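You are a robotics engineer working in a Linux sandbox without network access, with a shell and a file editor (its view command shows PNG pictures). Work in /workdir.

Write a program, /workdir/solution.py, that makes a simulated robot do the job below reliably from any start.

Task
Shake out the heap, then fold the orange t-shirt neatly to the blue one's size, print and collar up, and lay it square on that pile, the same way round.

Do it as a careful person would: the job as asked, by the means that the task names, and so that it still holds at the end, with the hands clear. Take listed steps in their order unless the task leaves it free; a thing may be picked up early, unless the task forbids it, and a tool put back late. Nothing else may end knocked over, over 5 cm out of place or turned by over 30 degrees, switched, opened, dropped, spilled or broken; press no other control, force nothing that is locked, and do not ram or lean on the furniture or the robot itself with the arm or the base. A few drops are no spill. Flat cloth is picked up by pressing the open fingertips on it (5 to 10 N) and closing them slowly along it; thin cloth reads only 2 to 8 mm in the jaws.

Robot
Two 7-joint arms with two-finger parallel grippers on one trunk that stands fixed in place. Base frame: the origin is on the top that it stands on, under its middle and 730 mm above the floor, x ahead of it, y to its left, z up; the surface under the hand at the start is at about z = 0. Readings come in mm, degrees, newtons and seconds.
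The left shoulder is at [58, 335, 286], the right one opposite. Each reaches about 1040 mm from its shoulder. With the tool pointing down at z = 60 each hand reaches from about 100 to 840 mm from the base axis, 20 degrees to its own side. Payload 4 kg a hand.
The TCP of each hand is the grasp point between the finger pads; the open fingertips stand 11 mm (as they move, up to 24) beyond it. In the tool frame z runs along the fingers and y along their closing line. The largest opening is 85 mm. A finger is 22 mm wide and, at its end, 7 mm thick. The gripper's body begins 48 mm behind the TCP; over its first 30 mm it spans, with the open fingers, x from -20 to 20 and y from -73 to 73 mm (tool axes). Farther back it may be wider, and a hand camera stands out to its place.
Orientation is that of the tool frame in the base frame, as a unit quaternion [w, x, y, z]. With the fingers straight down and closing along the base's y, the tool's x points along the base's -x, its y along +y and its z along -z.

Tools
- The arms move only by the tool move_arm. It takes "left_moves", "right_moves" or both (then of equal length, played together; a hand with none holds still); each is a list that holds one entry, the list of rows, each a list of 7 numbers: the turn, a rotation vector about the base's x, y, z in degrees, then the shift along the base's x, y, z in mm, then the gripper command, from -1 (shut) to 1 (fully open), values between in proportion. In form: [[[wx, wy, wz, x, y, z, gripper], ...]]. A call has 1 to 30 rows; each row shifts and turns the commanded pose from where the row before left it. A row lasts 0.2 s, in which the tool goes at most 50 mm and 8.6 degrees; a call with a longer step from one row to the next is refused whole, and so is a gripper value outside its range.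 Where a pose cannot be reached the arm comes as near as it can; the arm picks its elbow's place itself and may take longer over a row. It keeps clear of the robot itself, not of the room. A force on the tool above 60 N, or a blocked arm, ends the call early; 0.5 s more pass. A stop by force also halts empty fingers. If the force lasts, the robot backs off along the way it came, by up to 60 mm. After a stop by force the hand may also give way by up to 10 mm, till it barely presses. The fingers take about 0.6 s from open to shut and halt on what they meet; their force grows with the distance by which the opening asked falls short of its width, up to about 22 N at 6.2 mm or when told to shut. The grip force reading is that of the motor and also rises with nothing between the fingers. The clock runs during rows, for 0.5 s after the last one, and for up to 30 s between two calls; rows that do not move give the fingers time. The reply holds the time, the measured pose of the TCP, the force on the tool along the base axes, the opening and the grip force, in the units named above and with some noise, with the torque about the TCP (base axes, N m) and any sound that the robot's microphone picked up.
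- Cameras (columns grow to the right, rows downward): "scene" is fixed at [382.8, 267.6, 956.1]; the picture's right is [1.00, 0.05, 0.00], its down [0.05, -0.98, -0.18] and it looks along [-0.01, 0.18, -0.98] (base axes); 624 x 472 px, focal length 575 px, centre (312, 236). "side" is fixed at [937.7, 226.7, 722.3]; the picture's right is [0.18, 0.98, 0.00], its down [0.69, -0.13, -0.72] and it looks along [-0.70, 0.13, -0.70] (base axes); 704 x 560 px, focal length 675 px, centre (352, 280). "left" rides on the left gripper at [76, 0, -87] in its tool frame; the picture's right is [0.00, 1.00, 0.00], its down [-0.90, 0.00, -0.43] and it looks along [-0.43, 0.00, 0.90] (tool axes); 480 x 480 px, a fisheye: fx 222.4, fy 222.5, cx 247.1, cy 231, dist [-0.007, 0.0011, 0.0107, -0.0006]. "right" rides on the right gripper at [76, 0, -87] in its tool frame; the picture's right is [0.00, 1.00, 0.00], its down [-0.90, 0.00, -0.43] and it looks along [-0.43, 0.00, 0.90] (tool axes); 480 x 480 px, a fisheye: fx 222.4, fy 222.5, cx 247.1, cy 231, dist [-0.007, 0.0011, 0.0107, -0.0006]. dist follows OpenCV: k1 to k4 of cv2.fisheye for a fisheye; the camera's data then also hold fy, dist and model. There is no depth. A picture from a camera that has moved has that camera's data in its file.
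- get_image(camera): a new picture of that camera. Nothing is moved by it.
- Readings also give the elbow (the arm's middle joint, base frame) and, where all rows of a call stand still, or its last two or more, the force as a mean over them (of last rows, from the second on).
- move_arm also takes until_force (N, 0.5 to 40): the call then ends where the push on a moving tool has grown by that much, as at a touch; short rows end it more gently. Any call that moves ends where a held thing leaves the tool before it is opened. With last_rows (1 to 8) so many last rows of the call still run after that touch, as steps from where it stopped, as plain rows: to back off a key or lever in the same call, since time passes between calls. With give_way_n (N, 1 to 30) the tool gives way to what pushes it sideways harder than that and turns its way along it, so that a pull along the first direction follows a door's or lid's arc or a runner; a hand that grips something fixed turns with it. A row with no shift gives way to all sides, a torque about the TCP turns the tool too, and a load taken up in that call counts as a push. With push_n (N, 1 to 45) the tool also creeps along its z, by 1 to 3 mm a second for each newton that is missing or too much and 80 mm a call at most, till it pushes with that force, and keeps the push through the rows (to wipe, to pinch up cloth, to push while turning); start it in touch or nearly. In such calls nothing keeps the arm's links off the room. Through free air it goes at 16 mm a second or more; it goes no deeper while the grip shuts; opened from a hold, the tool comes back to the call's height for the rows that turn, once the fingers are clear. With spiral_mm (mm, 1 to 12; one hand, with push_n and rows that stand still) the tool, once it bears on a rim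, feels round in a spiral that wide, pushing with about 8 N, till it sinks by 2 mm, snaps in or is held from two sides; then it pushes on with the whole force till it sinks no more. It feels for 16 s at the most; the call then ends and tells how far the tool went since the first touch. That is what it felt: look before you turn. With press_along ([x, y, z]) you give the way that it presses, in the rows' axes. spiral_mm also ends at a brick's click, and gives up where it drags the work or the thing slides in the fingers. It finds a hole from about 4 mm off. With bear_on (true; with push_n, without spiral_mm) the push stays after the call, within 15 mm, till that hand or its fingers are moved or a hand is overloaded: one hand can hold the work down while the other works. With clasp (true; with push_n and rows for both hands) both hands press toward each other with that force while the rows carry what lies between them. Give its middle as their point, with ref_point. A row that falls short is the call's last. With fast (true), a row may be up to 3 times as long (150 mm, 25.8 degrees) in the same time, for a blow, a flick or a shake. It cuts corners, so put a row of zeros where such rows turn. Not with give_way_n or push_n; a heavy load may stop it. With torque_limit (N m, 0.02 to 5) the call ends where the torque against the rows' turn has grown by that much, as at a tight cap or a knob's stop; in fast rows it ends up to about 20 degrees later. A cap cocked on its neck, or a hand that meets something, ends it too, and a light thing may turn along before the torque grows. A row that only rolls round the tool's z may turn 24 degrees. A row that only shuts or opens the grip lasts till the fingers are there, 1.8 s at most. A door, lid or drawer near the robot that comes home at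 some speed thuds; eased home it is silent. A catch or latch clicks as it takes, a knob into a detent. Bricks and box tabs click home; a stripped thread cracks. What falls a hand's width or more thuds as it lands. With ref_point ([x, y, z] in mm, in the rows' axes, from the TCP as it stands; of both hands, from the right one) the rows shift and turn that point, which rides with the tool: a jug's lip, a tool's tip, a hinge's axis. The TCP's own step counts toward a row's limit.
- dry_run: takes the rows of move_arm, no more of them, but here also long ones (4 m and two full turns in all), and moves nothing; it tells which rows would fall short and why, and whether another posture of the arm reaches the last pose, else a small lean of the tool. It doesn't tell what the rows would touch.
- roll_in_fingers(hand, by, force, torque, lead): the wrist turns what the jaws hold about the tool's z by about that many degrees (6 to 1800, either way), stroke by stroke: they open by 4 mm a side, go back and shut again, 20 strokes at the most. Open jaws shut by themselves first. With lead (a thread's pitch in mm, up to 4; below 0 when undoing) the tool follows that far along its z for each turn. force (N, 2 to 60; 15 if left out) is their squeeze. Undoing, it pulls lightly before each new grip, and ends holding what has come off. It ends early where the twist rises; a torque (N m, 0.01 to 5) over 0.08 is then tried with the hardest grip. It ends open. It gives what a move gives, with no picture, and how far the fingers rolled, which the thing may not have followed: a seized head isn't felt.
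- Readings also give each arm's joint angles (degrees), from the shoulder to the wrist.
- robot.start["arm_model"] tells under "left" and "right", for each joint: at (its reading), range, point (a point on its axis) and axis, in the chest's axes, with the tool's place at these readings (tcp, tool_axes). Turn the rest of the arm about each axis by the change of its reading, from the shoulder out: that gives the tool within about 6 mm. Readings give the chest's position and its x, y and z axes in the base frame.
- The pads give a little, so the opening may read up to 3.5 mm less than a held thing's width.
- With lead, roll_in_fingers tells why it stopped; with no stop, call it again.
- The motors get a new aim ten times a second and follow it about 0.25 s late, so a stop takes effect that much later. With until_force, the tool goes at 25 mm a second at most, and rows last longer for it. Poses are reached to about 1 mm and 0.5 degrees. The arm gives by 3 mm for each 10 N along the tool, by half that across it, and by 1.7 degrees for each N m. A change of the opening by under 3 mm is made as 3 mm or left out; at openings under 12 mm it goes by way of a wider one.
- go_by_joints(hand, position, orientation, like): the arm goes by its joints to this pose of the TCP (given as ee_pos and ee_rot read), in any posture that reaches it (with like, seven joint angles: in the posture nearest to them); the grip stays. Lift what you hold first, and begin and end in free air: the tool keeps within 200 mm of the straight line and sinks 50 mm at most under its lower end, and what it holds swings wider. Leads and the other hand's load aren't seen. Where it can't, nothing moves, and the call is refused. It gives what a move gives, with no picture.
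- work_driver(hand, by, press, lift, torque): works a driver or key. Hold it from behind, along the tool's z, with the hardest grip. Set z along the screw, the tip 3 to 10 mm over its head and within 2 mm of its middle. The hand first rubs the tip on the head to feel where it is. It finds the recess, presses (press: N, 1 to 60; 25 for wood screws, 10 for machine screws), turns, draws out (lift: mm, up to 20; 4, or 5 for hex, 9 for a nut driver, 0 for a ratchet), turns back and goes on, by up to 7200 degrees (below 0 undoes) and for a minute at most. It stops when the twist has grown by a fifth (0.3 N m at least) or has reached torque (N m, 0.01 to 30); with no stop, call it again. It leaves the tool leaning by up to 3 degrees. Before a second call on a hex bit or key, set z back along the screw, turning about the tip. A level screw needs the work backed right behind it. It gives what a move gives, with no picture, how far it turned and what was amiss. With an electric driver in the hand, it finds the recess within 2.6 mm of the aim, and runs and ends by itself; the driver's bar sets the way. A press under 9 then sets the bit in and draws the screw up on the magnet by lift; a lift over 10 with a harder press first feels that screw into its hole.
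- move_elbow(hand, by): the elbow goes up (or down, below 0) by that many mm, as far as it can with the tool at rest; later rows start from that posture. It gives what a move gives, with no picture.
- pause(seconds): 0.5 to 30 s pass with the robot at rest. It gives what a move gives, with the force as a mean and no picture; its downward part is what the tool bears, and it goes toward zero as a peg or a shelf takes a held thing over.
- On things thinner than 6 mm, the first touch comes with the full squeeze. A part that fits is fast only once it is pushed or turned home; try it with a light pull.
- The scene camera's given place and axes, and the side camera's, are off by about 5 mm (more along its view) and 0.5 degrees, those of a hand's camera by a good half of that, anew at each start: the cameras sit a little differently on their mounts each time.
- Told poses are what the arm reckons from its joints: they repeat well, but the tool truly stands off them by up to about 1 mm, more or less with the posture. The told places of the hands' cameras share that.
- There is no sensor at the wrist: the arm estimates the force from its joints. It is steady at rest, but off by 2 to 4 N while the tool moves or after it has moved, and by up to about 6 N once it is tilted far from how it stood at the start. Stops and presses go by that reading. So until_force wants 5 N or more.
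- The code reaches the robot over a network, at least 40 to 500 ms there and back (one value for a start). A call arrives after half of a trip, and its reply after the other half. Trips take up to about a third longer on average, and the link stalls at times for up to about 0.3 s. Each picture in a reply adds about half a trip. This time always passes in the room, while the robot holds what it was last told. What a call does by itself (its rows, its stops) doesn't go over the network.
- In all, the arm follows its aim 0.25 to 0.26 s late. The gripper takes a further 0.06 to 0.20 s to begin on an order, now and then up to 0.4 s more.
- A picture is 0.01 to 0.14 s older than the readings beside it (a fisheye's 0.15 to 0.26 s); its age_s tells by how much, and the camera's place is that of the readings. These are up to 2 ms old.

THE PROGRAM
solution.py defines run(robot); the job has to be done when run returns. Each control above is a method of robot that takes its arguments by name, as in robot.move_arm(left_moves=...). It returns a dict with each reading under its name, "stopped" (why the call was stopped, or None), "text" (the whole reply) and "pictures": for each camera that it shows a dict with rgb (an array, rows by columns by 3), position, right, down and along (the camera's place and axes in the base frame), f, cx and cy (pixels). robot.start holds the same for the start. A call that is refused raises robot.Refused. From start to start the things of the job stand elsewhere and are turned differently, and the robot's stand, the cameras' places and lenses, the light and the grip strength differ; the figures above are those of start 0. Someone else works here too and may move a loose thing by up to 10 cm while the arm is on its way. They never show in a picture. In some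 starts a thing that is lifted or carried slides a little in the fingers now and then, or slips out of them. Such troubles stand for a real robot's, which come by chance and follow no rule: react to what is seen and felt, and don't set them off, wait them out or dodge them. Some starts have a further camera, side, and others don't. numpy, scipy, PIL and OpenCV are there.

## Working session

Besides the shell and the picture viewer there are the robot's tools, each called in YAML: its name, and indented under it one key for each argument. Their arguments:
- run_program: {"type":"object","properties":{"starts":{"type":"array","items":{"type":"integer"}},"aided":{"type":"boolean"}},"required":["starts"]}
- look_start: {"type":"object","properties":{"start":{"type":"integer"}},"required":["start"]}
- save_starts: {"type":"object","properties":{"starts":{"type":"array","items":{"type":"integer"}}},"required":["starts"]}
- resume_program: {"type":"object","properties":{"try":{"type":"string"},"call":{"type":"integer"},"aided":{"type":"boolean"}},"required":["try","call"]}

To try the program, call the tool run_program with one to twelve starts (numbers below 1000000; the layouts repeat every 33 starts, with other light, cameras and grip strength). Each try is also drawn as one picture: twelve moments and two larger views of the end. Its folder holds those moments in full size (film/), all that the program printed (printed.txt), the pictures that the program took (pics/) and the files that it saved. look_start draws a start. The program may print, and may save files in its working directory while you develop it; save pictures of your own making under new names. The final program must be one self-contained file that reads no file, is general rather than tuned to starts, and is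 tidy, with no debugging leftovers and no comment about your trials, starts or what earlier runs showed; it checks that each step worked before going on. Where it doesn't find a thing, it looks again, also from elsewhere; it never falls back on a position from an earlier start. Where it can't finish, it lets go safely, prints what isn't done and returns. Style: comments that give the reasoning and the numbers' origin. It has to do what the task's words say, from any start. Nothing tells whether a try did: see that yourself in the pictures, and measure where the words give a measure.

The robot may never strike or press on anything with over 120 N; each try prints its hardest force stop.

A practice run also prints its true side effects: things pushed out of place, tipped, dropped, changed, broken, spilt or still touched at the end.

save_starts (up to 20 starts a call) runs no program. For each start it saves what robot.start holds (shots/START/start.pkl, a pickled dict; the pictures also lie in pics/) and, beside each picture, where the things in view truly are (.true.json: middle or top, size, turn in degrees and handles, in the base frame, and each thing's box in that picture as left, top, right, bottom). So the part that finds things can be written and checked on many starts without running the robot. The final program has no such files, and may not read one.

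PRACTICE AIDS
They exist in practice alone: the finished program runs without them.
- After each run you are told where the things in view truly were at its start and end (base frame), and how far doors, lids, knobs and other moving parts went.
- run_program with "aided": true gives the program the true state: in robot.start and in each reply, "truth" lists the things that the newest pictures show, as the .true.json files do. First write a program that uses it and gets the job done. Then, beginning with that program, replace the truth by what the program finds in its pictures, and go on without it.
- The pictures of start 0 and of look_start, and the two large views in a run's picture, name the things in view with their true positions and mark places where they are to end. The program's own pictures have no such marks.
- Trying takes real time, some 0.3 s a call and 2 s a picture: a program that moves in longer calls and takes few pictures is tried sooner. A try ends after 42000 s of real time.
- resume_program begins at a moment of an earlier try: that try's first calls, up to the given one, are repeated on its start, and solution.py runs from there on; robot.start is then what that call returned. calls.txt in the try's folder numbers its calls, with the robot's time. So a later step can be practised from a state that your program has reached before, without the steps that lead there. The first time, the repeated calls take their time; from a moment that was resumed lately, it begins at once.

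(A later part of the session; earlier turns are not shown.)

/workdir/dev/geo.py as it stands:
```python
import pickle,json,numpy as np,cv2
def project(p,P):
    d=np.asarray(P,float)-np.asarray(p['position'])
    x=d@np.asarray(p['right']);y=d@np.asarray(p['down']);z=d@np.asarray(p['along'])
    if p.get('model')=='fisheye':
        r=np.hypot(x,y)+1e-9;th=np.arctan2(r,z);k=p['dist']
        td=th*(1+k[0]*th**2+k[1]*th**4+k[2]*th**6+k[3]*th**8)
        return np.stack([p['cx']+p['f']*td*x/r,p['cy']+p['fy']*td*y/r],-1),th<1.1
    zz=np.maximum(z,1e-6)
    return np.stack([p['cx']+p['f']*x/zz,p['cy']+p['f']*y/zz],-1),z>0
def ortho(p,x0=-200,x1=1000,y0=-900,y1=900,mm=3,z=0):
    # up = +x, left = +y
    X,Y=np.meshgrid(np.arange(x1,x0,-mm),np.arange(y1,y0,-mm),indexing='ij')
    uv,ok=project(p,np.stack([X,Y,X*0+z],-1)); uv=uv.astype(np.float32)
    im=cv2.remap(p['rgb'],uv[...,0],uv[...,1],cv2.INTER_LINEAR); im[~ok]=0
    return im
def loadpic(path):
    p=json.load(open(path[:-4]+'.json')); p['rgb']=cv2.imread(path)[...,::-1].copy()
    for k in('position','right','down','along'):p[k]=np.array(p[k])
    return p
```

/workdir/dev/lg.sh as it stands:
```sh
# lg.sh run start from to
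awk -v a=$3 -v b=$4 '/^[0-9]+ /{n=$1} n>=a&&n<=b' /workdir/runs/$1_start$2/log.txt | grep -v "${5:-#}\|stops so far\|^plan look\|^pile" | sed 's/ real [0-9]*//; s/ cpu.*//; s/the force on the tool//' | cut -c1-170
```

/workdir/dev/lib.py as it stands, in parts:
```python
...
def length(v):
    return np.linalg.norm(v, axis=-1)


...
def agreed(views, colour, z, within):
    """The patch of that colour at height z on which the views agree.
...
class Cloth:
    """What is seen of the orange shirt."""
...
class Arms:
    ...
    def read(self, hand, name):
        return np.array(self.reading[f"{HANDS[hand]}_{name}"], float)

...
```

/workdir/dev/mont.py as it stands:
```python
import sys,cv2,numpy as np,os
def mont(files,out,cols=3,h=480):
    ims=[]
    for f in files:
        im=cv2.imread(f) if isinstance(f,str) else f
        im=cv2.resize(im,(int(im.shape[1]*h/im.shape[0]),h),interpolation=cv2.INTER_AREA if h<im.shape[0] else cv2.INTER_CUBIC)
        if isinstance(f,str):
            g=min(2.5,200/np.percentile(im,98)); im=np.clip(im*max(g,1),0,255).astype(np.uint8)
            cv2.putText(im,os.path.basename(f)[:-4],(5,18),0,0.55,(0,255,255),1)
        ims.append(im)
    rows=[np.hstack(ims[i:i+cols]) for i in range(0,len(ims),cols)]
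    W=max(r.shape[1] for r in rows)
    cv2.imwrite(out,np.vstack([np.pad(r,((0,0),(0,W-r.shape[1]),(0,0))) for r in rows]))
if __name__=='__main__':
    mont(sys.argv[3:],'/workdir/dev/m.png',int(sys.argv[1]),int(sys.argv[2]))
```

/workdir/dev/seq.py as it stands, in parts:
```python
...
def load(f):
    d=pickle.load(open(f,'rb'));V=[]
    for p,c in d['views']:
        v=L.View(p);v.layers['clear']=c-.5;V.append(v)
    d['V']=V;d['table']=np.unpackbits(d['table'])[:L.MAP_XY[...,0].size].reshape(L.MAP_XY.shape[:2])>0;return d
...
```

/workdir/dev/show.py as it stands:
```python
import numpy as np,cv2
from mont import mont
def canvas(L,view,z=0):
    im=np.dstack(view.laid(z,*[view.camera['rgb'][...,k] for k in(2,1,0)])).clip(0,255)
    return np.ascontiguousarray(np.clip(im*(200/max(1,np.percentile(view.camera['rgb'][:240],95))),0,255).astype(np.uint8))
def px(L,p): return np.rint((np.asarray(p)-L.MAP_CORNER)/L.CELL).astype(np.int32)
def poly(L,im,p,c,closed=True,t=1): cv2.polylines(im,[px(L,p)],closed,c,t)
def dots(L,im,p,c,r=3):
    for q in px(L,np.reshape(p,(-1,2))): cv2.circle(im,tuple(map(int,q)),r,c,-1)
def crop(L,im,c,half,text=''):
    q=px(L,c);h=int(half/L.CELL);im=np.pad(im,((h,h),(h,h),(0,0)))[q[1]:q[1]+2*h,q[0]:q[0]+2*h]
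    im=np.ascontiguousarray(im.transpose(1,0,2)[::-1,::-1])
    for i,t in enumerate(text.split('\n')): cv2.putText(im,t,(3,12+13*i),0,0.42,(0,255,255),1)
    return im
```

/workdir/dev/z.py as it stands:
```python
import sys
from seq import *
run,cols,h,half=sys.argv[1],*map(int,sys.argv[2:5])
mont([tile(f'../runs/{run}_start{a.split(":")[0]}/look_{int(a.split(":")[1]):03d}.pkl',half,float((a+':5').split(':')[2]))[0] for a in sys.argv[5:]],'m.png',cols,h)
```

View /workdir/dev/m.png

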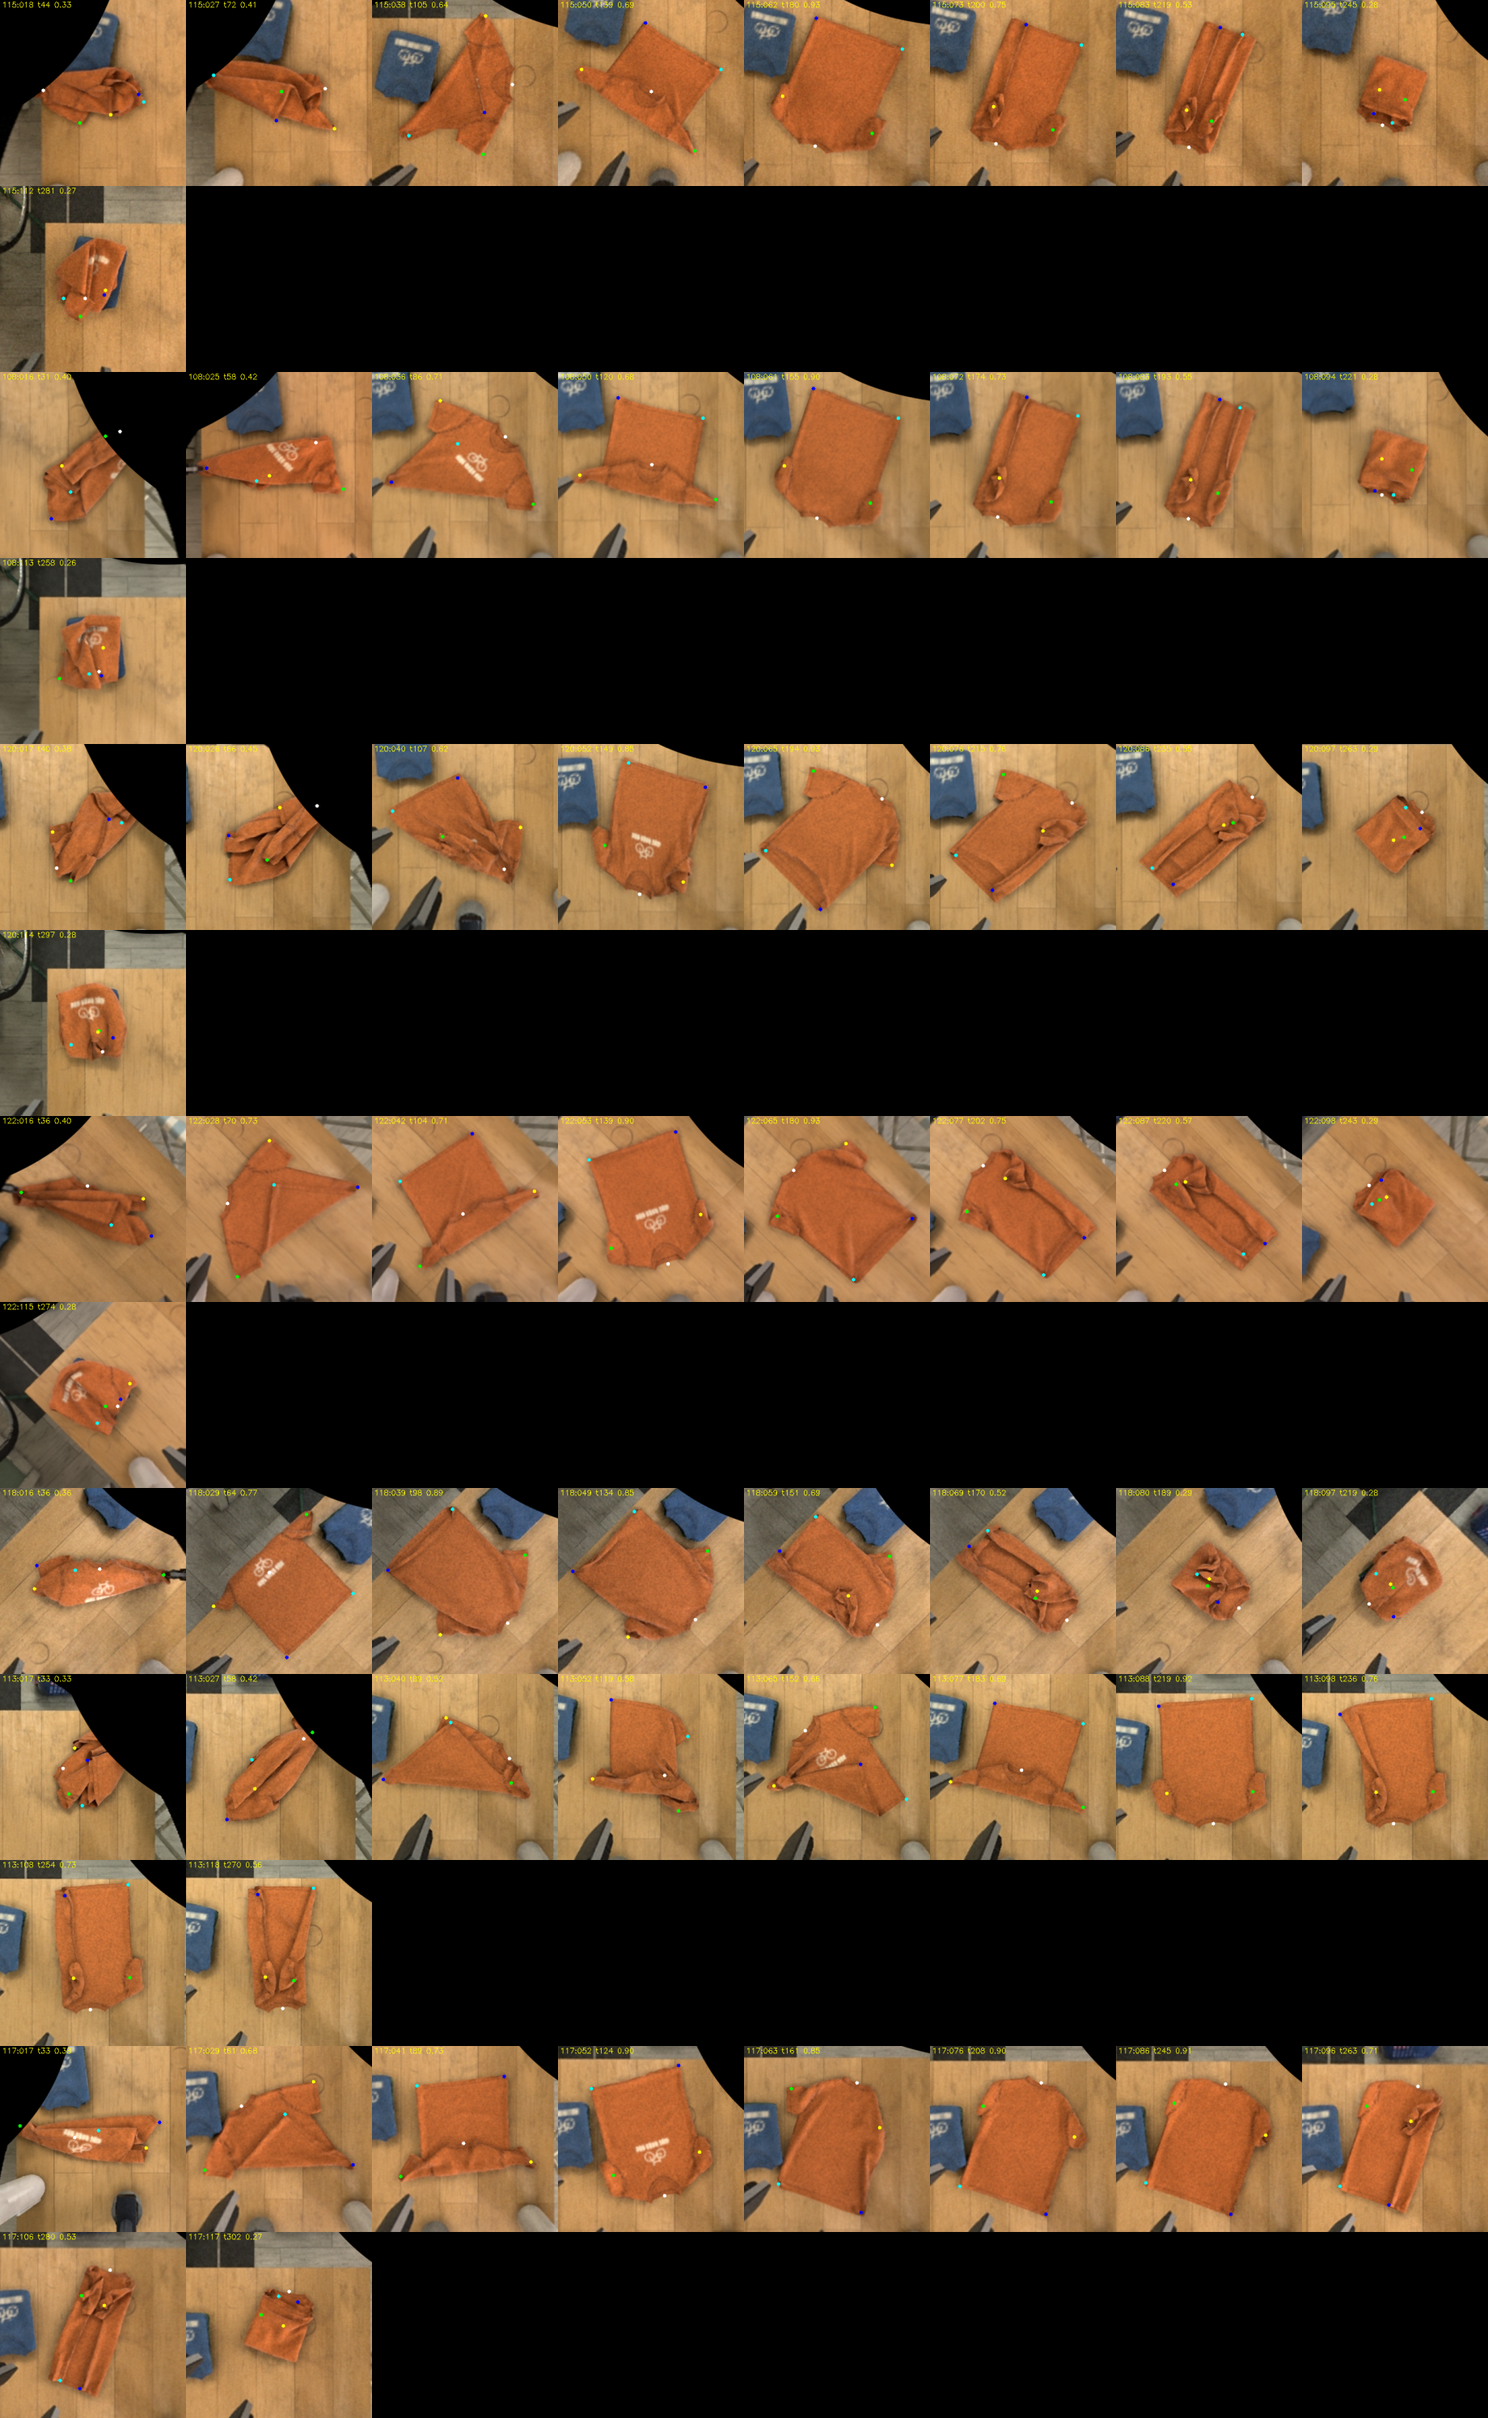

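```bash
cd /workdir/dev && python3 z.py 007 5 340 180 115:95:15 108:94:15 120:97:15 122:98:15 118:80:15 115:112:55 108:113:55 120:114:55 122:115:55 118:97:55 && cp m.png m1.png && cat > sn.py <<'E'
# sn.py run cols h half last start...  : last side/scene snapshots, cropped round the shirt
import sys,glob,re,cv2,numpy as np
from geo import *
from mont import mont
run,cols,h,half,last=sys.argv[1],*map(int,sys.argv[2:6]);ims=[]
for s in sys.argv[6:]:
    fs=sorted(glob.glob(f'../runs/{run}_start{s}/pics/*_s*.png'))[-last:]
    for f in fs:
        im=cv2.imread(f);x=cv2.GaussianBlur(im,(0,0),1.5).astype(float)+3;r=np.log(x[...,2]/x[...,1]);w=np.log(x[...,2]/x[...,0])
        m=cv2.morphologyEx(((r>.5)&(w>1.)).astype(np.uint8),cv2.MORPH_OPEN,np.ones((7,7)));n,l,st,c=cv2.connectedComponentsWithStats(m)
        c=c[1+st[1:,4].argmax()].astype(int) if n>1 else (300,200)
        im=np.clip(im*min(2.5,max(1,210/np.percentile(im,97))),0,255).astype(np.uint8)
        im=np.pad(im,((half,half),(half,half),(0,0)))[c[1]:c[1]+2*half,c[0]:c[0]+2*half].copy();cv2.putText(im,s+':'+f.split('/')[-1][:3],(3,14),0,.45,(0,255,255));ims.append(im)
mont(ims,'m.png',cols,h)
E
python3 sn.py 007 6 290 130 6 115 108 120 122
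```

```text
(no output)
```

View /workdir/dev/m1.png

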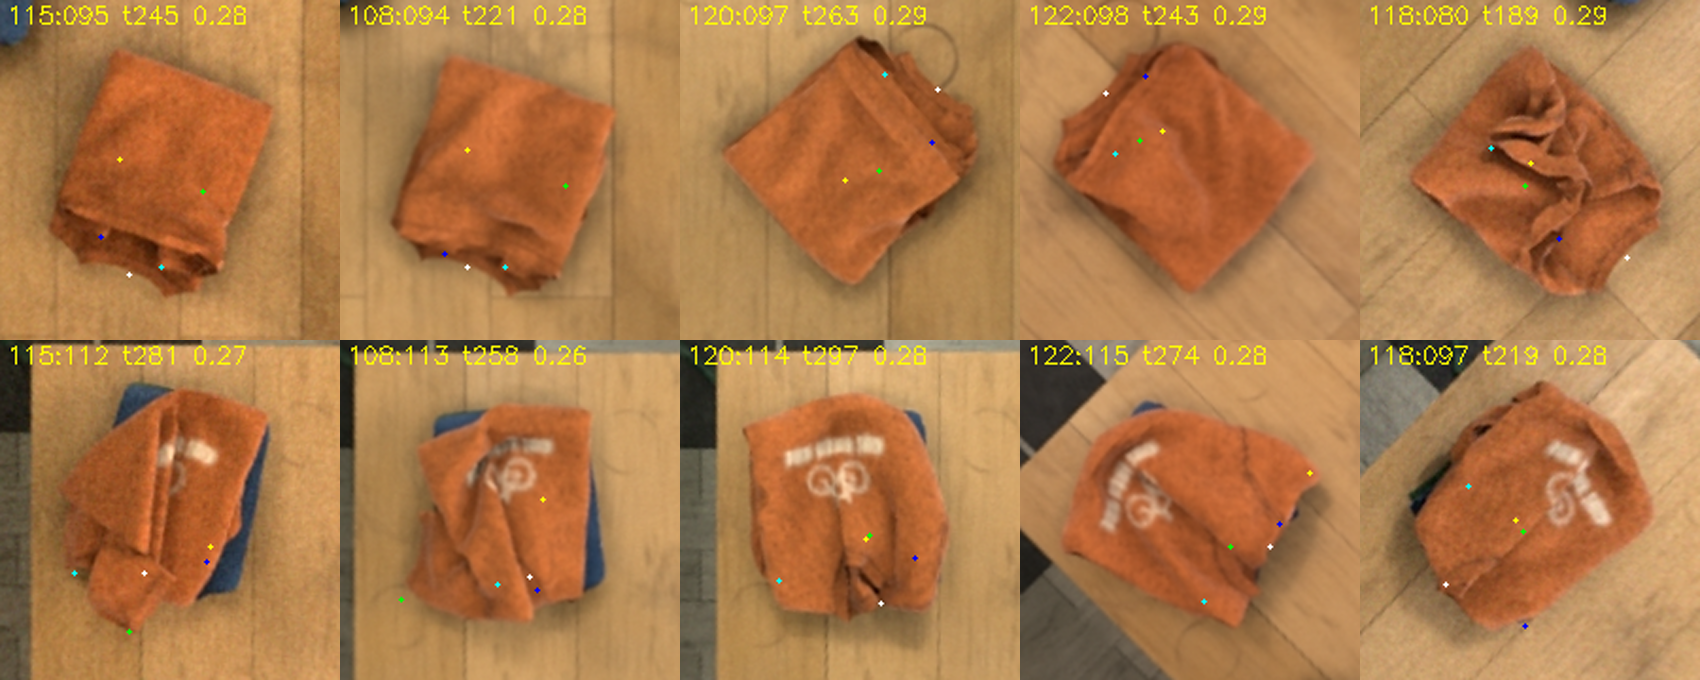

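View /workdir/dev/m.png

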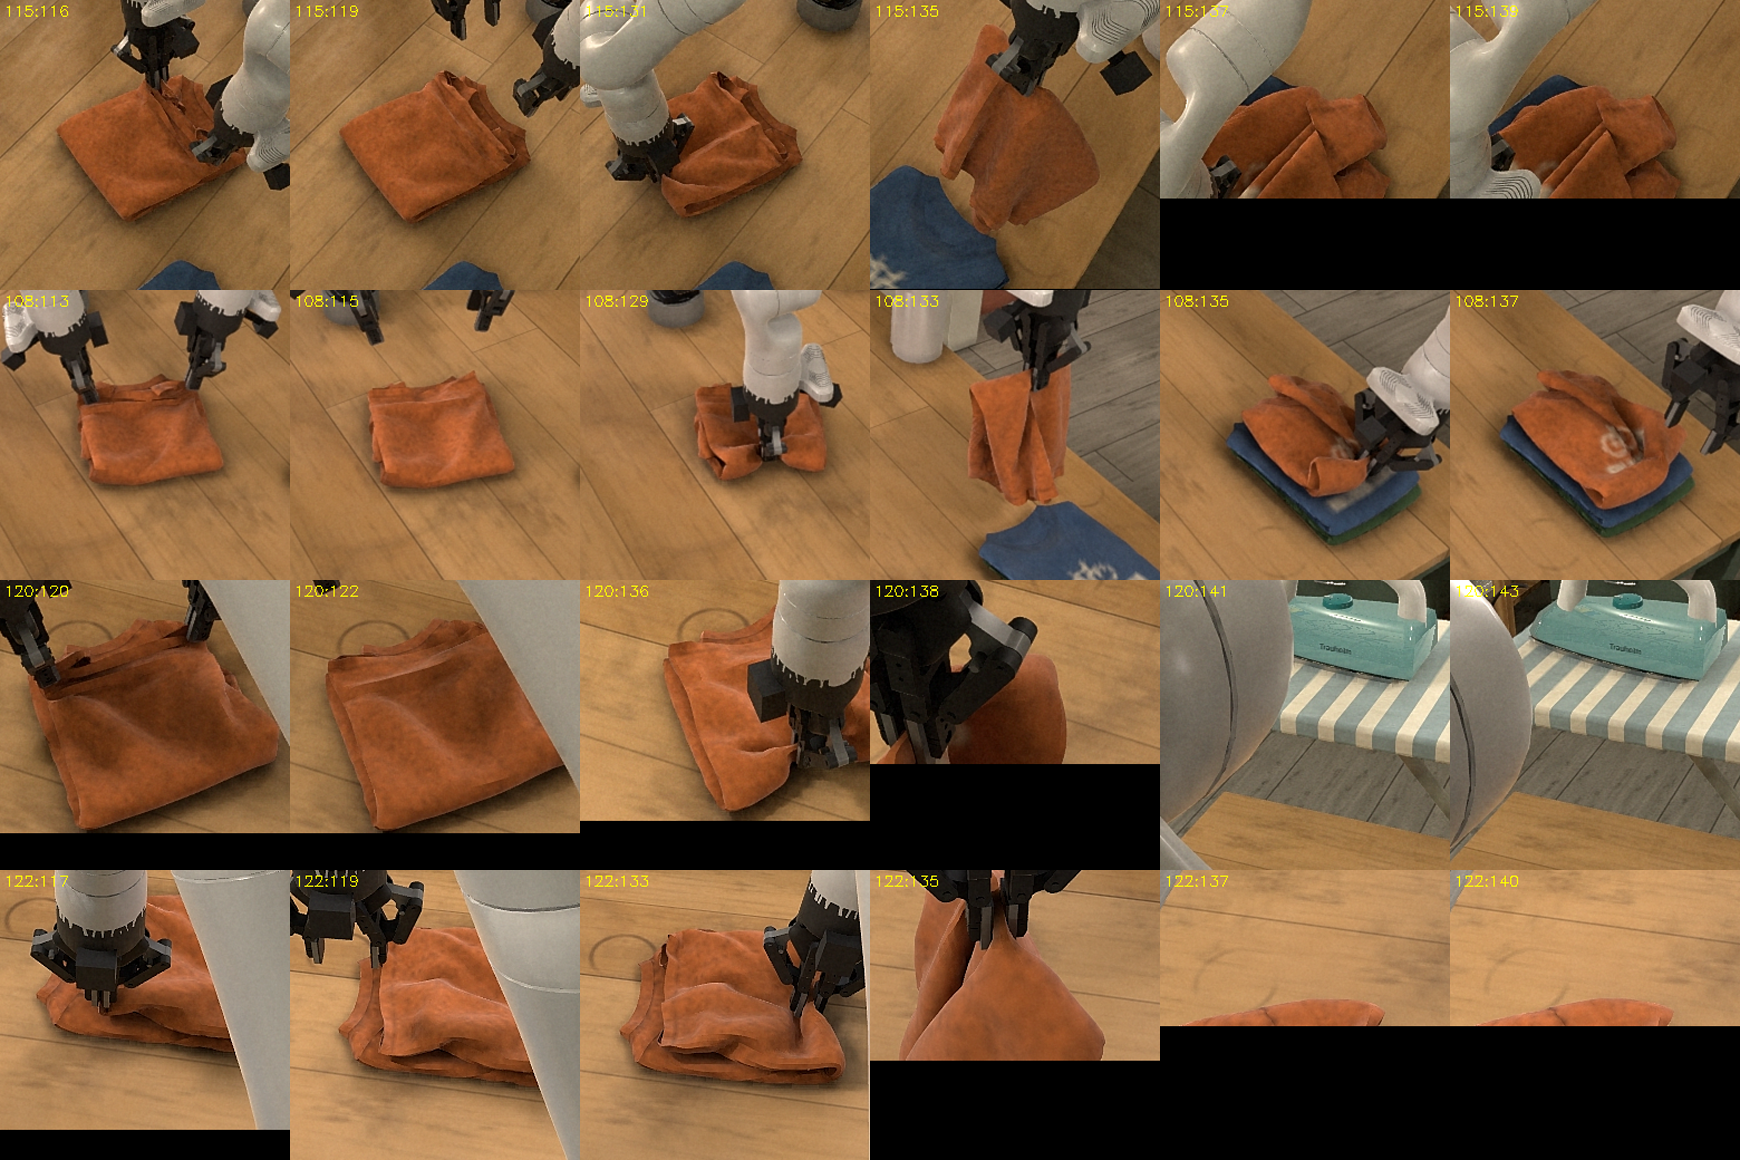

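```bash
cd /workdir/dev && python3 seq.py 007 8 230 102 116 107 100 110 && cp m.png m1.png && cat > t6.py <<'E'
from seq import *
import re
ims=[]
for s in (113,115,108,120,117,102,110,116,122,107,118,100):
    log=open(f'../runs/007_start{s}/log.txt').read();n=int(re.search(r'cloth (\d+)',log)[1]);k=int(re.search(r'trail_out \[\d,\d,(\d+)',log)[1])
    d=load(f'../runs/007_start{s}/look_{n:03d}.pkl');C=L.Cloth(d['V'],L.agreed(d['V'],'orange',4,d['table']),4);T=d['T'];im=canvas(L,d['V'][0],10)
    tips,out,bl=C.tips();poly(L,im,C.rim,(0,0,0))
    for p,c in zip(T['own_corners']+[T['neck']],[(255,0,0),(255,255,0),(0,255,0),(0,255,255),(255,255,255)]):dots(L,im,p[:2],c,2)
    dots(L,im,tips,(0,0,0),1);dots(L,im,tips[k],(255,0,255),2);ims.append(crop(L,im,C.centre,150,str(s)))
    j=L.length(tips-T['own_corners'][2][:2]).argmin();print(s,'chosen',bl[k].round(3),L.length(tips[k]-C.centre).round(),'S1',bl[j].round(3),L.length(tips[j]-C.centre).round(),np.sort(bl)[:4].round(3),np.sort(L.length(tips-C.centre))[-4:].round())
mont(ims,'m.png',6,280)
E
python3 t6.py
```

```text
113 chosen 0.373 100.0 S1 0.385 112.0 [0.373 0.385 0.388 0.394] [108. 111. 112. 113.]
115 chosen 0.377 98.0 S1 0.345 114.0 [0.345 0.377 0.379 0.384] [105. 111. 111. 114.]
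108 chosen 0.37 100.0 S1 0.329 116.0 [0.329 0.37  0.384 0.396] [107. 111. 111. 116.]
120 chosen 0.385 96.0 S1 0.395 112.0 [0.385 0.387 0.395 0.396] [104. 112. 112. 113.]
117 chosen 0.368 112.0 S1 0.368 112.0 [0.368 0.377 0.379 0.385] [107. 109. 110. 112.]
102 chosen 0.366 82.0 S1 0.351 114.0 [0.351 0.366 0.368 0.374] [106. 109. 110. 114.]
110 chosen 0.333 114.0 S1 0.333 114.0 [0.333 0.37  0.38  0.39 ] [107. 110. 110. 114.]
116 chosen 0.365 99.0 S1 0.373 109.0 [0.365 0.373 0.375 0.386] [107. 108. 108. 109.]
122 chosen 0.393 93.0 S1 0.358 112.0 [0.357 0.358 0.375 0.389] [108. 110. 111. 112.]
107 chosen 0.384 97.0 S1 0.387 111.0 [0.367 0.381 0.384 0.386] [103. 109. 110. 111.]
118 chosen 0.414 88.0 S1 0.369 112.0 [0.369 0.38  0.384 0.39 ] [110. 112. 112. 113.]
100 chosen 0.376 98.0 S1 0.36 112.0 [0.36  0.376 0.381 0.384] [107. 108. 109. 112.]
```

View /workdir/dev/m1.png

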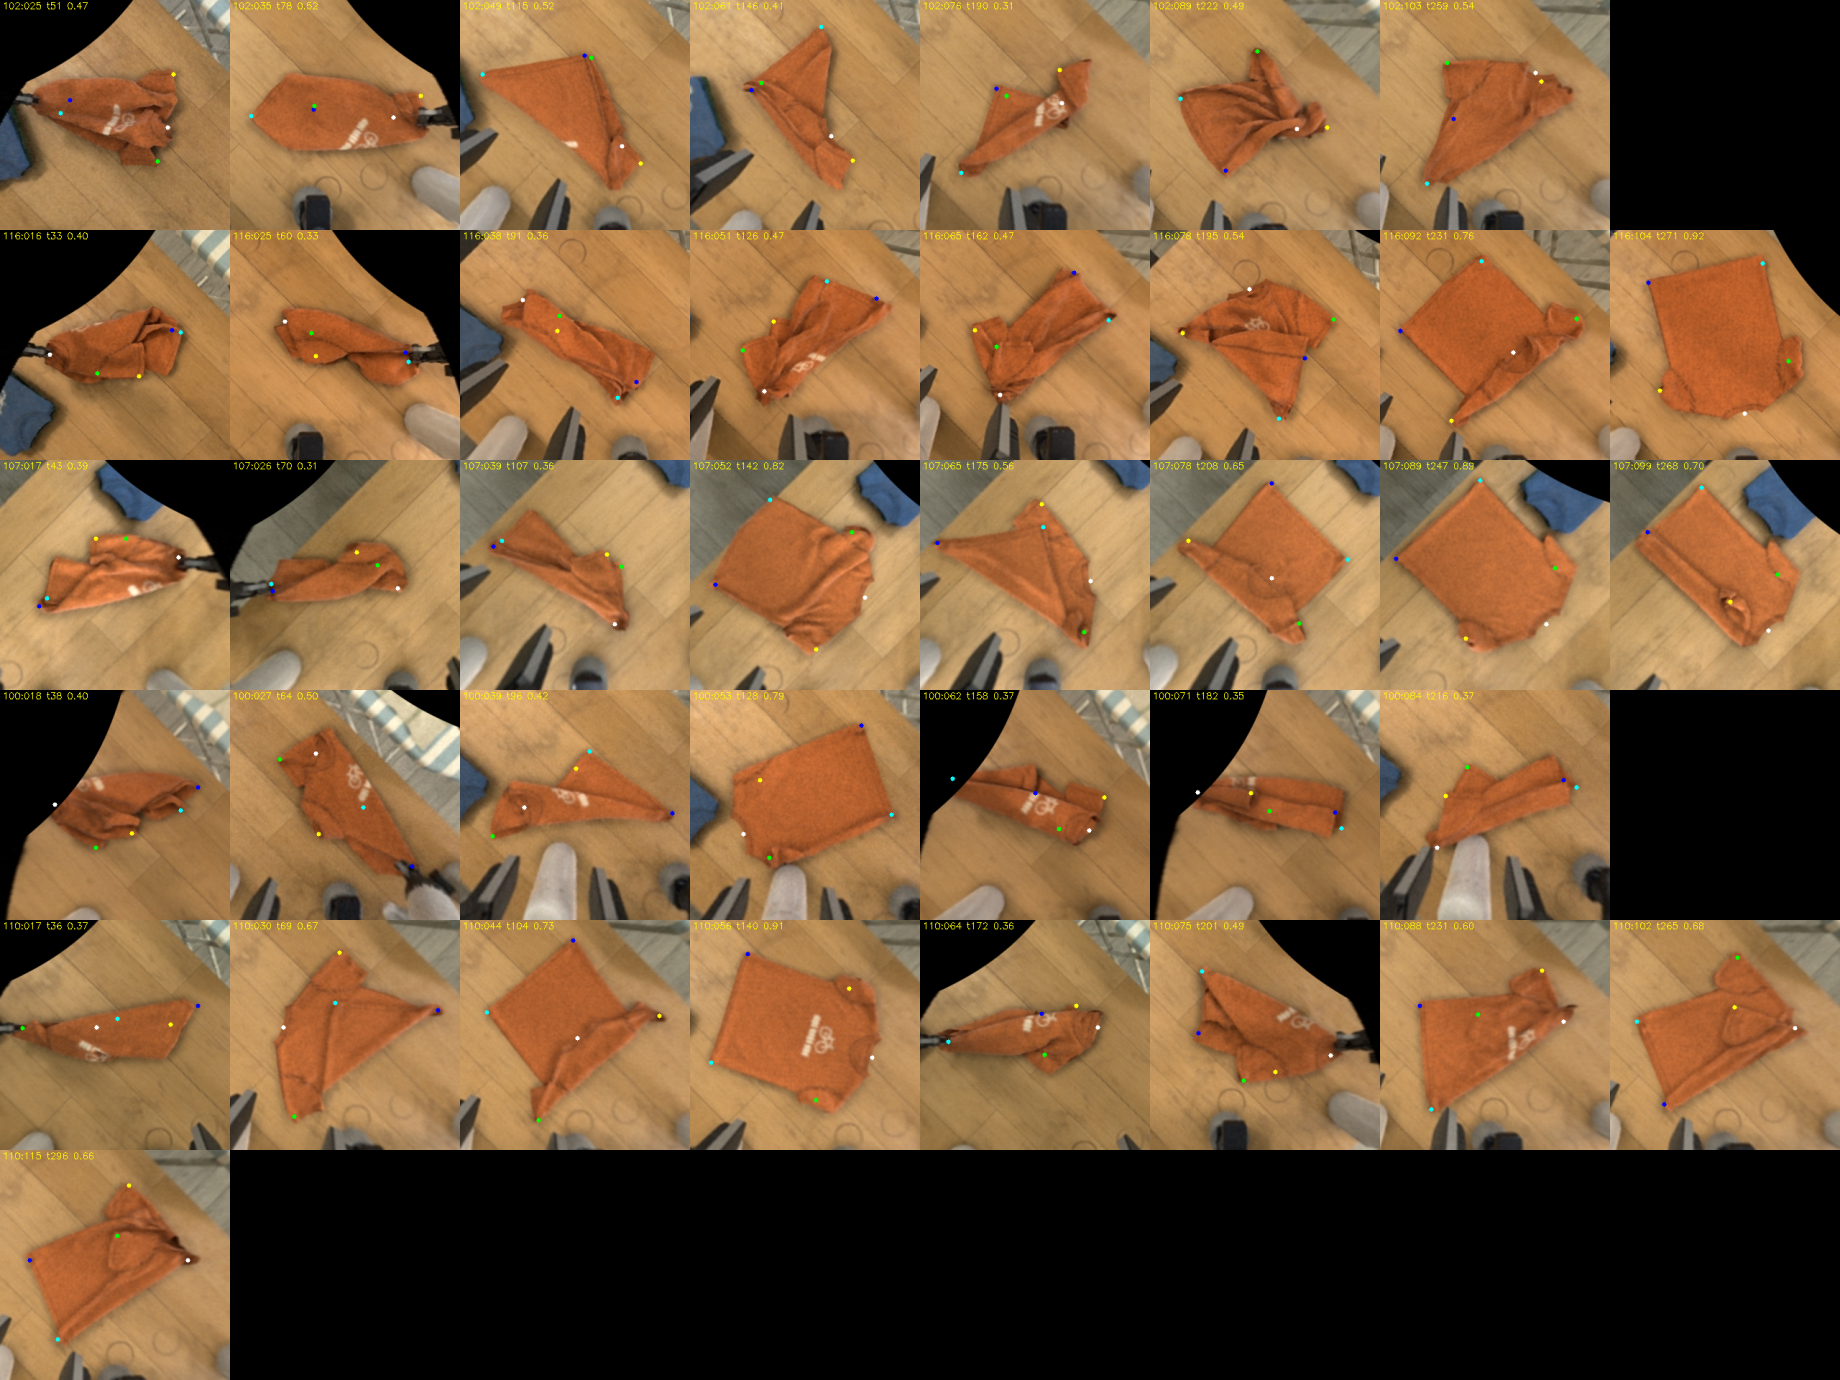

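View /workdir/dev/m.png

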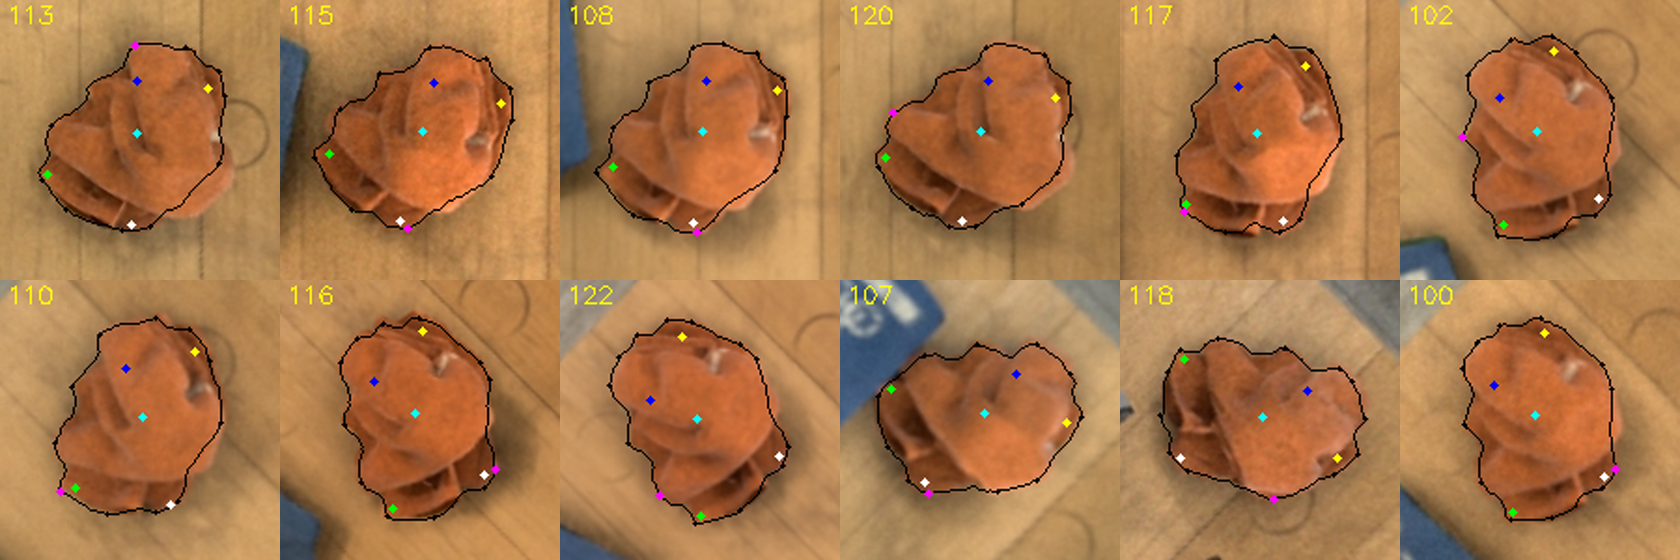

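```bash
cd /workdir/dev && cat > prof.py <<'E'
import re,glob,sys,collections
R=collections.defaultdict(lambda:[0,0,0])
for f in glob.glob(f'../runs/{sys.argv[1]}_*/log.txt'):
    t0=r0=0
    for l in open(f):
        m=re.match(r'\d+ (\S+) (\S*) ?t ([\d.]+) real (\d+)',l)
        if m:
            k=m[1];t,r=float(m[3]),float(m[4]);R[k][0]+=1;R[k][1]+=t-t0;R[k][2]+=r-r0;t0,r0=t,r
for k,v in sorted(R.items(),key=lambda x:-x[1][2])[:22]:print('%-32s n%4d robot/call %.1f real/call %.0f  total %.0f'%(k,v[0],v[1]/v[0],v[2]/v[0],v[2]/12))
E
python3 prof.py 007; sh lg.sh 007 108 50 113 | cut -c1-135; grep -h "top_z" ../runs/007_start{115,108,120,122,117}/log.txt | grep "lies_open': 0.2[789]" | sed "s/.*'top_z'//" | sort | uniq -c | sort -rn | head -8
```

```text
lay_out.carry                    n 107 robot/call 4.3 real/call 133  total 1186
lay_out.pinch                    n 181 robot/call 3.7 real/call 64  total 971
trail_out.carry                  n  49 robot/call 4.5 real/call 232  total 945
shake.carry                      n  77 robot/call 3.7 real/call 122  total 784
trail_out.pinch                  n  80 robot/call 2.9 real/call 102  total 680
lay_out.stretch                  n  82 robot/call 1.8 real/call 54  total 366
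make_fold.pinch                  n  82 robot/call 3.0 real/call 41  total 277
lay_out.release                  n  53 robot/call 2.7 real/call 62  total 273
trail_out.look                   n  24 robot/call 2.5 real/call 117  total 233
make_fold.carry                  n  23 robot/call 3.2 real/call 113  total 216
stack.carry                      n  13 robot/call 4.9 real/call 174  total 188
make_fold.release                n  22 robot/call 3.6 real/call 94  total 172
spread_heap.let_go               n  10 robot/call 3.6 real/call 121  total 101
stack.pinch                      n  22 robot/call 2.8 real/call 50  total 91
find_orange.look                 n  92 robot/call 2.9 real/call 10  total 80
raise_elbow.go_by_joints         n  53 robot/call 3.4 real/call 13  total 56
stack.release                    n   5 robot/call 3.7 real/call 123  total 51
survey.look                      n  12 robot/call 5.1 real/call 16  total 16
find_pile.look                   n   6 robot/call 3.7 real/call 13  total 7
finish.let_go                    n   2 robot/call 1.8 real/call 30  total 5
51 lay_out.pinch [8] t 132.6 | [616,62] z68.3 F[0,0,0] w44.9 | [554,-211] z68.7 F[-2,0,-1] w44.9 
52 lay_out.pinch [10] t 135.2 | [616,62] z23.3 F[-2,-1,4] w45.1 | [555,-210] z22.7 F[-1,0,5] w44.9 
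53 lay_out.pinch [6] t 137.1 | [598,66] z26.0 F[2,-2,3] w4.1 | [536,-206] z26.1 F[1,0,4] w3.1 
54 lay_out.carry [12] t 140.9 | [277,155] z532.1 F[-1,-2,-2] w3.6 | [190,-117] z532.6 F[-1,0,-1] w3.1 
55 lay_out.stretch [1] t 142.5 | [278,159] z531.9 F[-2,-4,-1] w3.6 | [186,-122] z533.2 F[-1,1,-1] w3.1 
56 shake.carry [6] t 145.1 | [278,160] z532.2 F[-2,-2,-2] w3.6 | [187,-123] z532.5 F[-1,0,-1] w3.1 
57 lay_out.carry [23] t 150.5 | [659,27] z44.1 F[-1,-2,-2] w3.6 | [566,-246] z44.7 F[-1,0,0] w3.1 
58 lay_out.release [11] t 153.4 | [706,12] z133.9 F[-1,0,-2] w45.1 | [615,-263] z134.9 F[-1,1,-1] w45.1 
59 find_orange.look [7] t 155.9 | [392,112] z406.9 F[2,-1,-1] w45.1 | [338,-87] z403.9 F[-1,0,1] w45.1 
cloth 61 overlap 0.902 flat True up False [640,-129] 160 hems 1
plan fold_side [1,0] 0/0
62 make_fold.pinch [9] t 160.4 | [402,141] z68.9 F[-1,0,0] w45.1 | [669,20] z70.7 F[-1,0,-1] w45.1 
63 make_fold.pinch [10] t 163.1 | [402,140] z24.8 F[-5,-1,9] w45.6 | [669,21] z23.5 F[-1,-1,2] w45.1 
64 make_fold.pinch [1] t 163.9 | [402,140] z24.7 F[-4,-1,9] w45.6 | [669,21] z23.0 F[0,0,3] w45.1 
65 make_fold.pinch [6] t 165.8 | [397,123] z28.3 F[-1,2,7] w4.3 | [663,3] z25.7 F[-2,1,5] w2.9 
66 make_fold.carry [8] t 168.8 | [361,28] z52.7 F[0,-1,-2] w4.3 | [640,-57] z46.9 F[-1,0,0] w2.9 
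68 make_fold.release [11] t 172.6 | [342,-20] z141.0 F[-1,-1,0] w44.9 | [622,-106] z137.1 F[0,0,0] w45.6 
70 find_orange.look [5] t 174.7 | [320,98] z384.8 F[-2,-3,-2] w44.9 | [376,-103] z403.6 F[-1,0,0] w45.6 
plan fold_side [1,2] 1/3
73 make_fold.pinch [8] t 179.3 | [290,-152] z69.5 F[-2,-1,-3] w44.9 | [575,-254] z70.0 F[-1,0,1] w45.6 
74 make_fold.pinch [10] t 181.9 | [290,-155] z26.0 F[-2,-1,7] w45.6 | [576,-254] z23.1 F[-1,0,3] w45.6 
75 make_fold.pinch [1] t 182.8 | [290,-154] z26.3 F[-1,0,6] w45.1 | [576,-254] z22.7 F[-2,-1,5] w45.6 
76 make_fold.pinch [6] t 185.2 | [296,-136] z29.1 F[-4,-2,5] w4.3 | [582,-235] z25.7 F[-2,-2,4] w3.6 
77 make_fold.carry [6] t 187.2 | [315,-82] z52.0 F[-2,0,-2] w4.3 | [598,-188] z47.0 F[-1,-2,1] w3.6 
79 make_fold.release [11] t 191.0 | [331,-33] z141.0 F[-1,-1,-2] w44.9 | [615,-138] z136.2 F[-1,0,0] w44.9 
81 find_orange.look [5] t 193.2 | [320,98] z385.2 F[-1,0,-2] w44.9 | [376,-103] z402.7 F[-1,0,0] w44.9 
box 83 [440,-56] 161 [189,430] out 7 full 0.97
plan fold [0] 2/2
84 make_fold.pinch [15] t 198.9 | [660,-40] z71.7 F[0,-1,-2] w44.9 | [605,-198] z72.1 F[-1,-1,0] w44.9 
85 make_fold.pinch [10] t 201.5 | [660,-41] z26.0 F[-1,-2,4] w44.9 | [606,-198] z25.4 F[-1,-1,3] w45.1 
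86 make_fold.pinch [6] t 203.5 | [640,-34] z27.1 F[1,-1,1] w4.3 | [587,-192] z28.6 F[0,-2,4] w7.7 
87 make_fold.carry [20] t 208.2 | [328,70] z59.4 F[-1,-2,0] w4.3 | [275,-85] z60.0 F[0,0,1] w5.3 
89 make_fold.release [11] t 211.5 | [278,87] z148.8 F[0,-2,-4] w45.1 | [226,-67] z150.3 F[-1,0,-1] w45.1 
91 find_orange.look [11] t 215.4 | [289,43] z401.7 F[-1,-1,-2] w45.1 | [330,-163] z407.9 F[-2,0,0] w45.1 
92 raise_elbow.go_by_joints right[15,2,0,88,0,94,11] t 221.8 | [289,42] z401.9 F[-1,-1,-2] w45.1 | [333,-163] z408.0 F[-2,-1,0] w45.1 
box 94 [341,-23] 160 [191,216] out 5 full 0.95
95 find_pile.look [4] t 225.3 | [502,183] z402.5 F[0,-1,-1] w45.1 | [512,-9] z394.9 F[-2,-1,-1] w45.1 
plan stack [0,1,0] 0/0
98 stack.pinch [10] t 230.0 | [419,-51] z66.6 F[0,-2,0] w70.8 | [400,-490] z384.6 F[0,0,0] w45.1 
99 stack.pinch [10] t 232.7 | [420,-51] z20.3 F[-1,-1,2] w71.3 | [400,-491] z384.6 F[0,0,0] w45.1 
100 stack.pinch [1] t 233.6 | [421,-51] z19.8 F[0,-2,3] w71.3 | [400,-491] z384.6 F[0,0,0] w45.1 
101 stack.pinch [10] t 236.2 | [390,-39] z27.3 F[2,-1,5] w6.5 | [400,-491] z384.6 F[0,0,0] w45.1 
103 stack.carry [30] t 243.1 | [476,170] z277.9 F[-2,-1,-1] w6.0 | [400,-491] z384.6 F[0,0,0] w45.1 
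104 stack.carry [2] t 244.1 | [498,189] z275.7 F[-1,-1,-2] w6.0 | [400,-491] z384.5 F[0,0,0] w45.1 
106 stack.carry [16] t 248.3 | [692,211] z80.1 F[-1,-3,0] w6.0 | [400,-491] z384.6 F[0,1,0] w45.1 
108 stack.release [12] t 251.8 | [739,216] z171.2 F[0,-1,0] w44.9 | [400,-491] z384.5 F[0,0,0] w45.1 
110 find_orange.look [7] t 255.2 | [548,218] z402.1 F[-1,-2,-2] w44.9 | [562,31] z394.5 F[-1,0,0] w45.1 
111 raise_elbow.go_by_joints left[13,28,0,53,0,100,0] t 258.4 | [551,214] z403.1 F[-1,-2,-2] w44.9 | [562,30] z394.5 F[-1,0,0] w45.1 
box 113 [619,212] 179 [180,227] out 1 full 0.91
END t 258.4 {'name': 'orange t-shirt', 'centre': [623.0, 203.0, 57.0], 'corners': [[531.0, 125.0, 56.0], [719.0, 118.0, 56.0], [687.0, 
     10 : 41.0, 'lies_open': 0.28}
      7 : 46.0, 'lies_open': 0.29}
      6 : 44.0, 'lies_open': 0.27}
      5 : 44.0, 'lies_open': 0.29}
      2 : 94.0, 'lies_open': 0.28}
      2 : 93.0, 'lies_open': 0.27}
      2 : 88.0, 'lies_open': 0.28}
      2 : 442.0, 'lies_open': 0.29}
```

```bash
cd /workdir/dev && sh lg.sh 007 100 47 53 '#T'; sh lg.sh 007 102 9 15; grep -h "^pile" ../runs/007_*/log.txt | awk '{print $3,$5,$6}' | tr -d '[]' | tr ',' ' ' | python3 -c "
import sys,numpy as np
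a=np.loadtxt(sys.stdin);print(len(a));print(np.percentile(a,[1,10,50,90,99],axis=0))"
```

```text
47 shake.carry [6] t 117.4 | [405,508] z439.0 F[0,-4,-1] w3.2 | [525,164] z437.8 F[-2,2,0] w2.6 
    #q [-13,11,19,71,-4,100,38] [42,38,-12,35,8,84,33]
48 lay_out.carry [20] t 122.1 | [129,408] z41.2 F[2,0,-1] w2.9 | [249,64] z44.4 F[-2,3,0] w2.6 
    #q [-37,39,15,140,-12,36,69] [58,39,-9,107,11,35,7]
49 lay_out.release [8] t 124.5 | [116,405] z108.3 F[0,-1,1] w45.4 | [237,58] z134.4 F[1,0,0] w45.1 
    #q [-38,24,19,140,-6,50,68] [57,29,-12,104,8,48,8]
    ! left hand out of reach, approached as far as the arm can: row 8 (row 8: the arm would meet the robot's body; short by 23.0 mm and 2.0 degrees)
SETBACK a move ended early (out of reach)
50 finish.let_go [6] t 126.5 | [116,406] z180.8 F[0,1,1] w45.4 | [236,58] z184.3 F[1,-1,0] w45.1 
    #q [-35,11,20,134,-1,68,63] [56,24,-13,100,7,56,9]
51 find_orange.look [4] t 128.2 | [278,304] z402.9 F[-2,0,0] w45.4 | [370,127] z397.8 F[-1,-1,0] w45.1 
    #q [-13,-13,-14,100,-3,93,6] [43,30,-8,53,-12,92,3]
cloth 53 overlap 0.785 flat False up False [374,75] 113 hems 1
SETBACK the arms have no room for the next step
plan lay_by_hem - NO14
plan trail_out [0,0,0] 0/3
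10 trail_out.pinch [11] t 15.8 | [588,407] z69.8 F[0,0,2] w45.6 | [399,-490] z384.3 F[-1,0,0] w45.1 
11 trail_out.pinch [10] t 18.4 | [588,407] z27.9 F[-2,-1,12] w46.4 | [399,-491] z384.4 F[-1,0,0] w45.1 
12 trail_out.pinch [6] t 20.3 | [591,390] z32.2 F[0,5,12] w6.5 | [399,-491] z384.4 F[-1,0,0] w45.1 
plan trail_plan [0,14] 0/0
13 trail_out.carry [16] t 22.1 | [588,387] z176.6 F[-1,-1,0] w0.0 | [399,-491] z384.3 F[-1,0,0] w45.1 stopped in row 3 (left hand): the held thing left the tool; the comm
SETBACK a move ended early (stopped in row 3 (left hand): the held thing left the tool; the commanded pose is now the measured one)
14 finish.let_go [5] t 23.8 | [588,387] z188.6 F[-1,0,0] w45.6 | [399,-490] z396.2 F[2,0,0] w45.1 
15 find_orange.look [9] t 26.6 | [509,336] z403.7 F[0,0,0] w45.6 | [527,160] z390.1 F[1,-1,1] w45.1 
cloth 17 overlap 0.193 flat False up True [610,242] 75 hems 0
plan trail_out [0,0,3] 0/4
104
[[173.    210.     -7.     -8.97   -0.7  ]
 [175.    212.     -4.     -6.     -0.5  ]
 [178.    215.     -1.     -1.      0.4  ]
 [183.    220.      3.      7.      1.4  ]
 [185.97  229.97    4.     12.91    2.873]]
```

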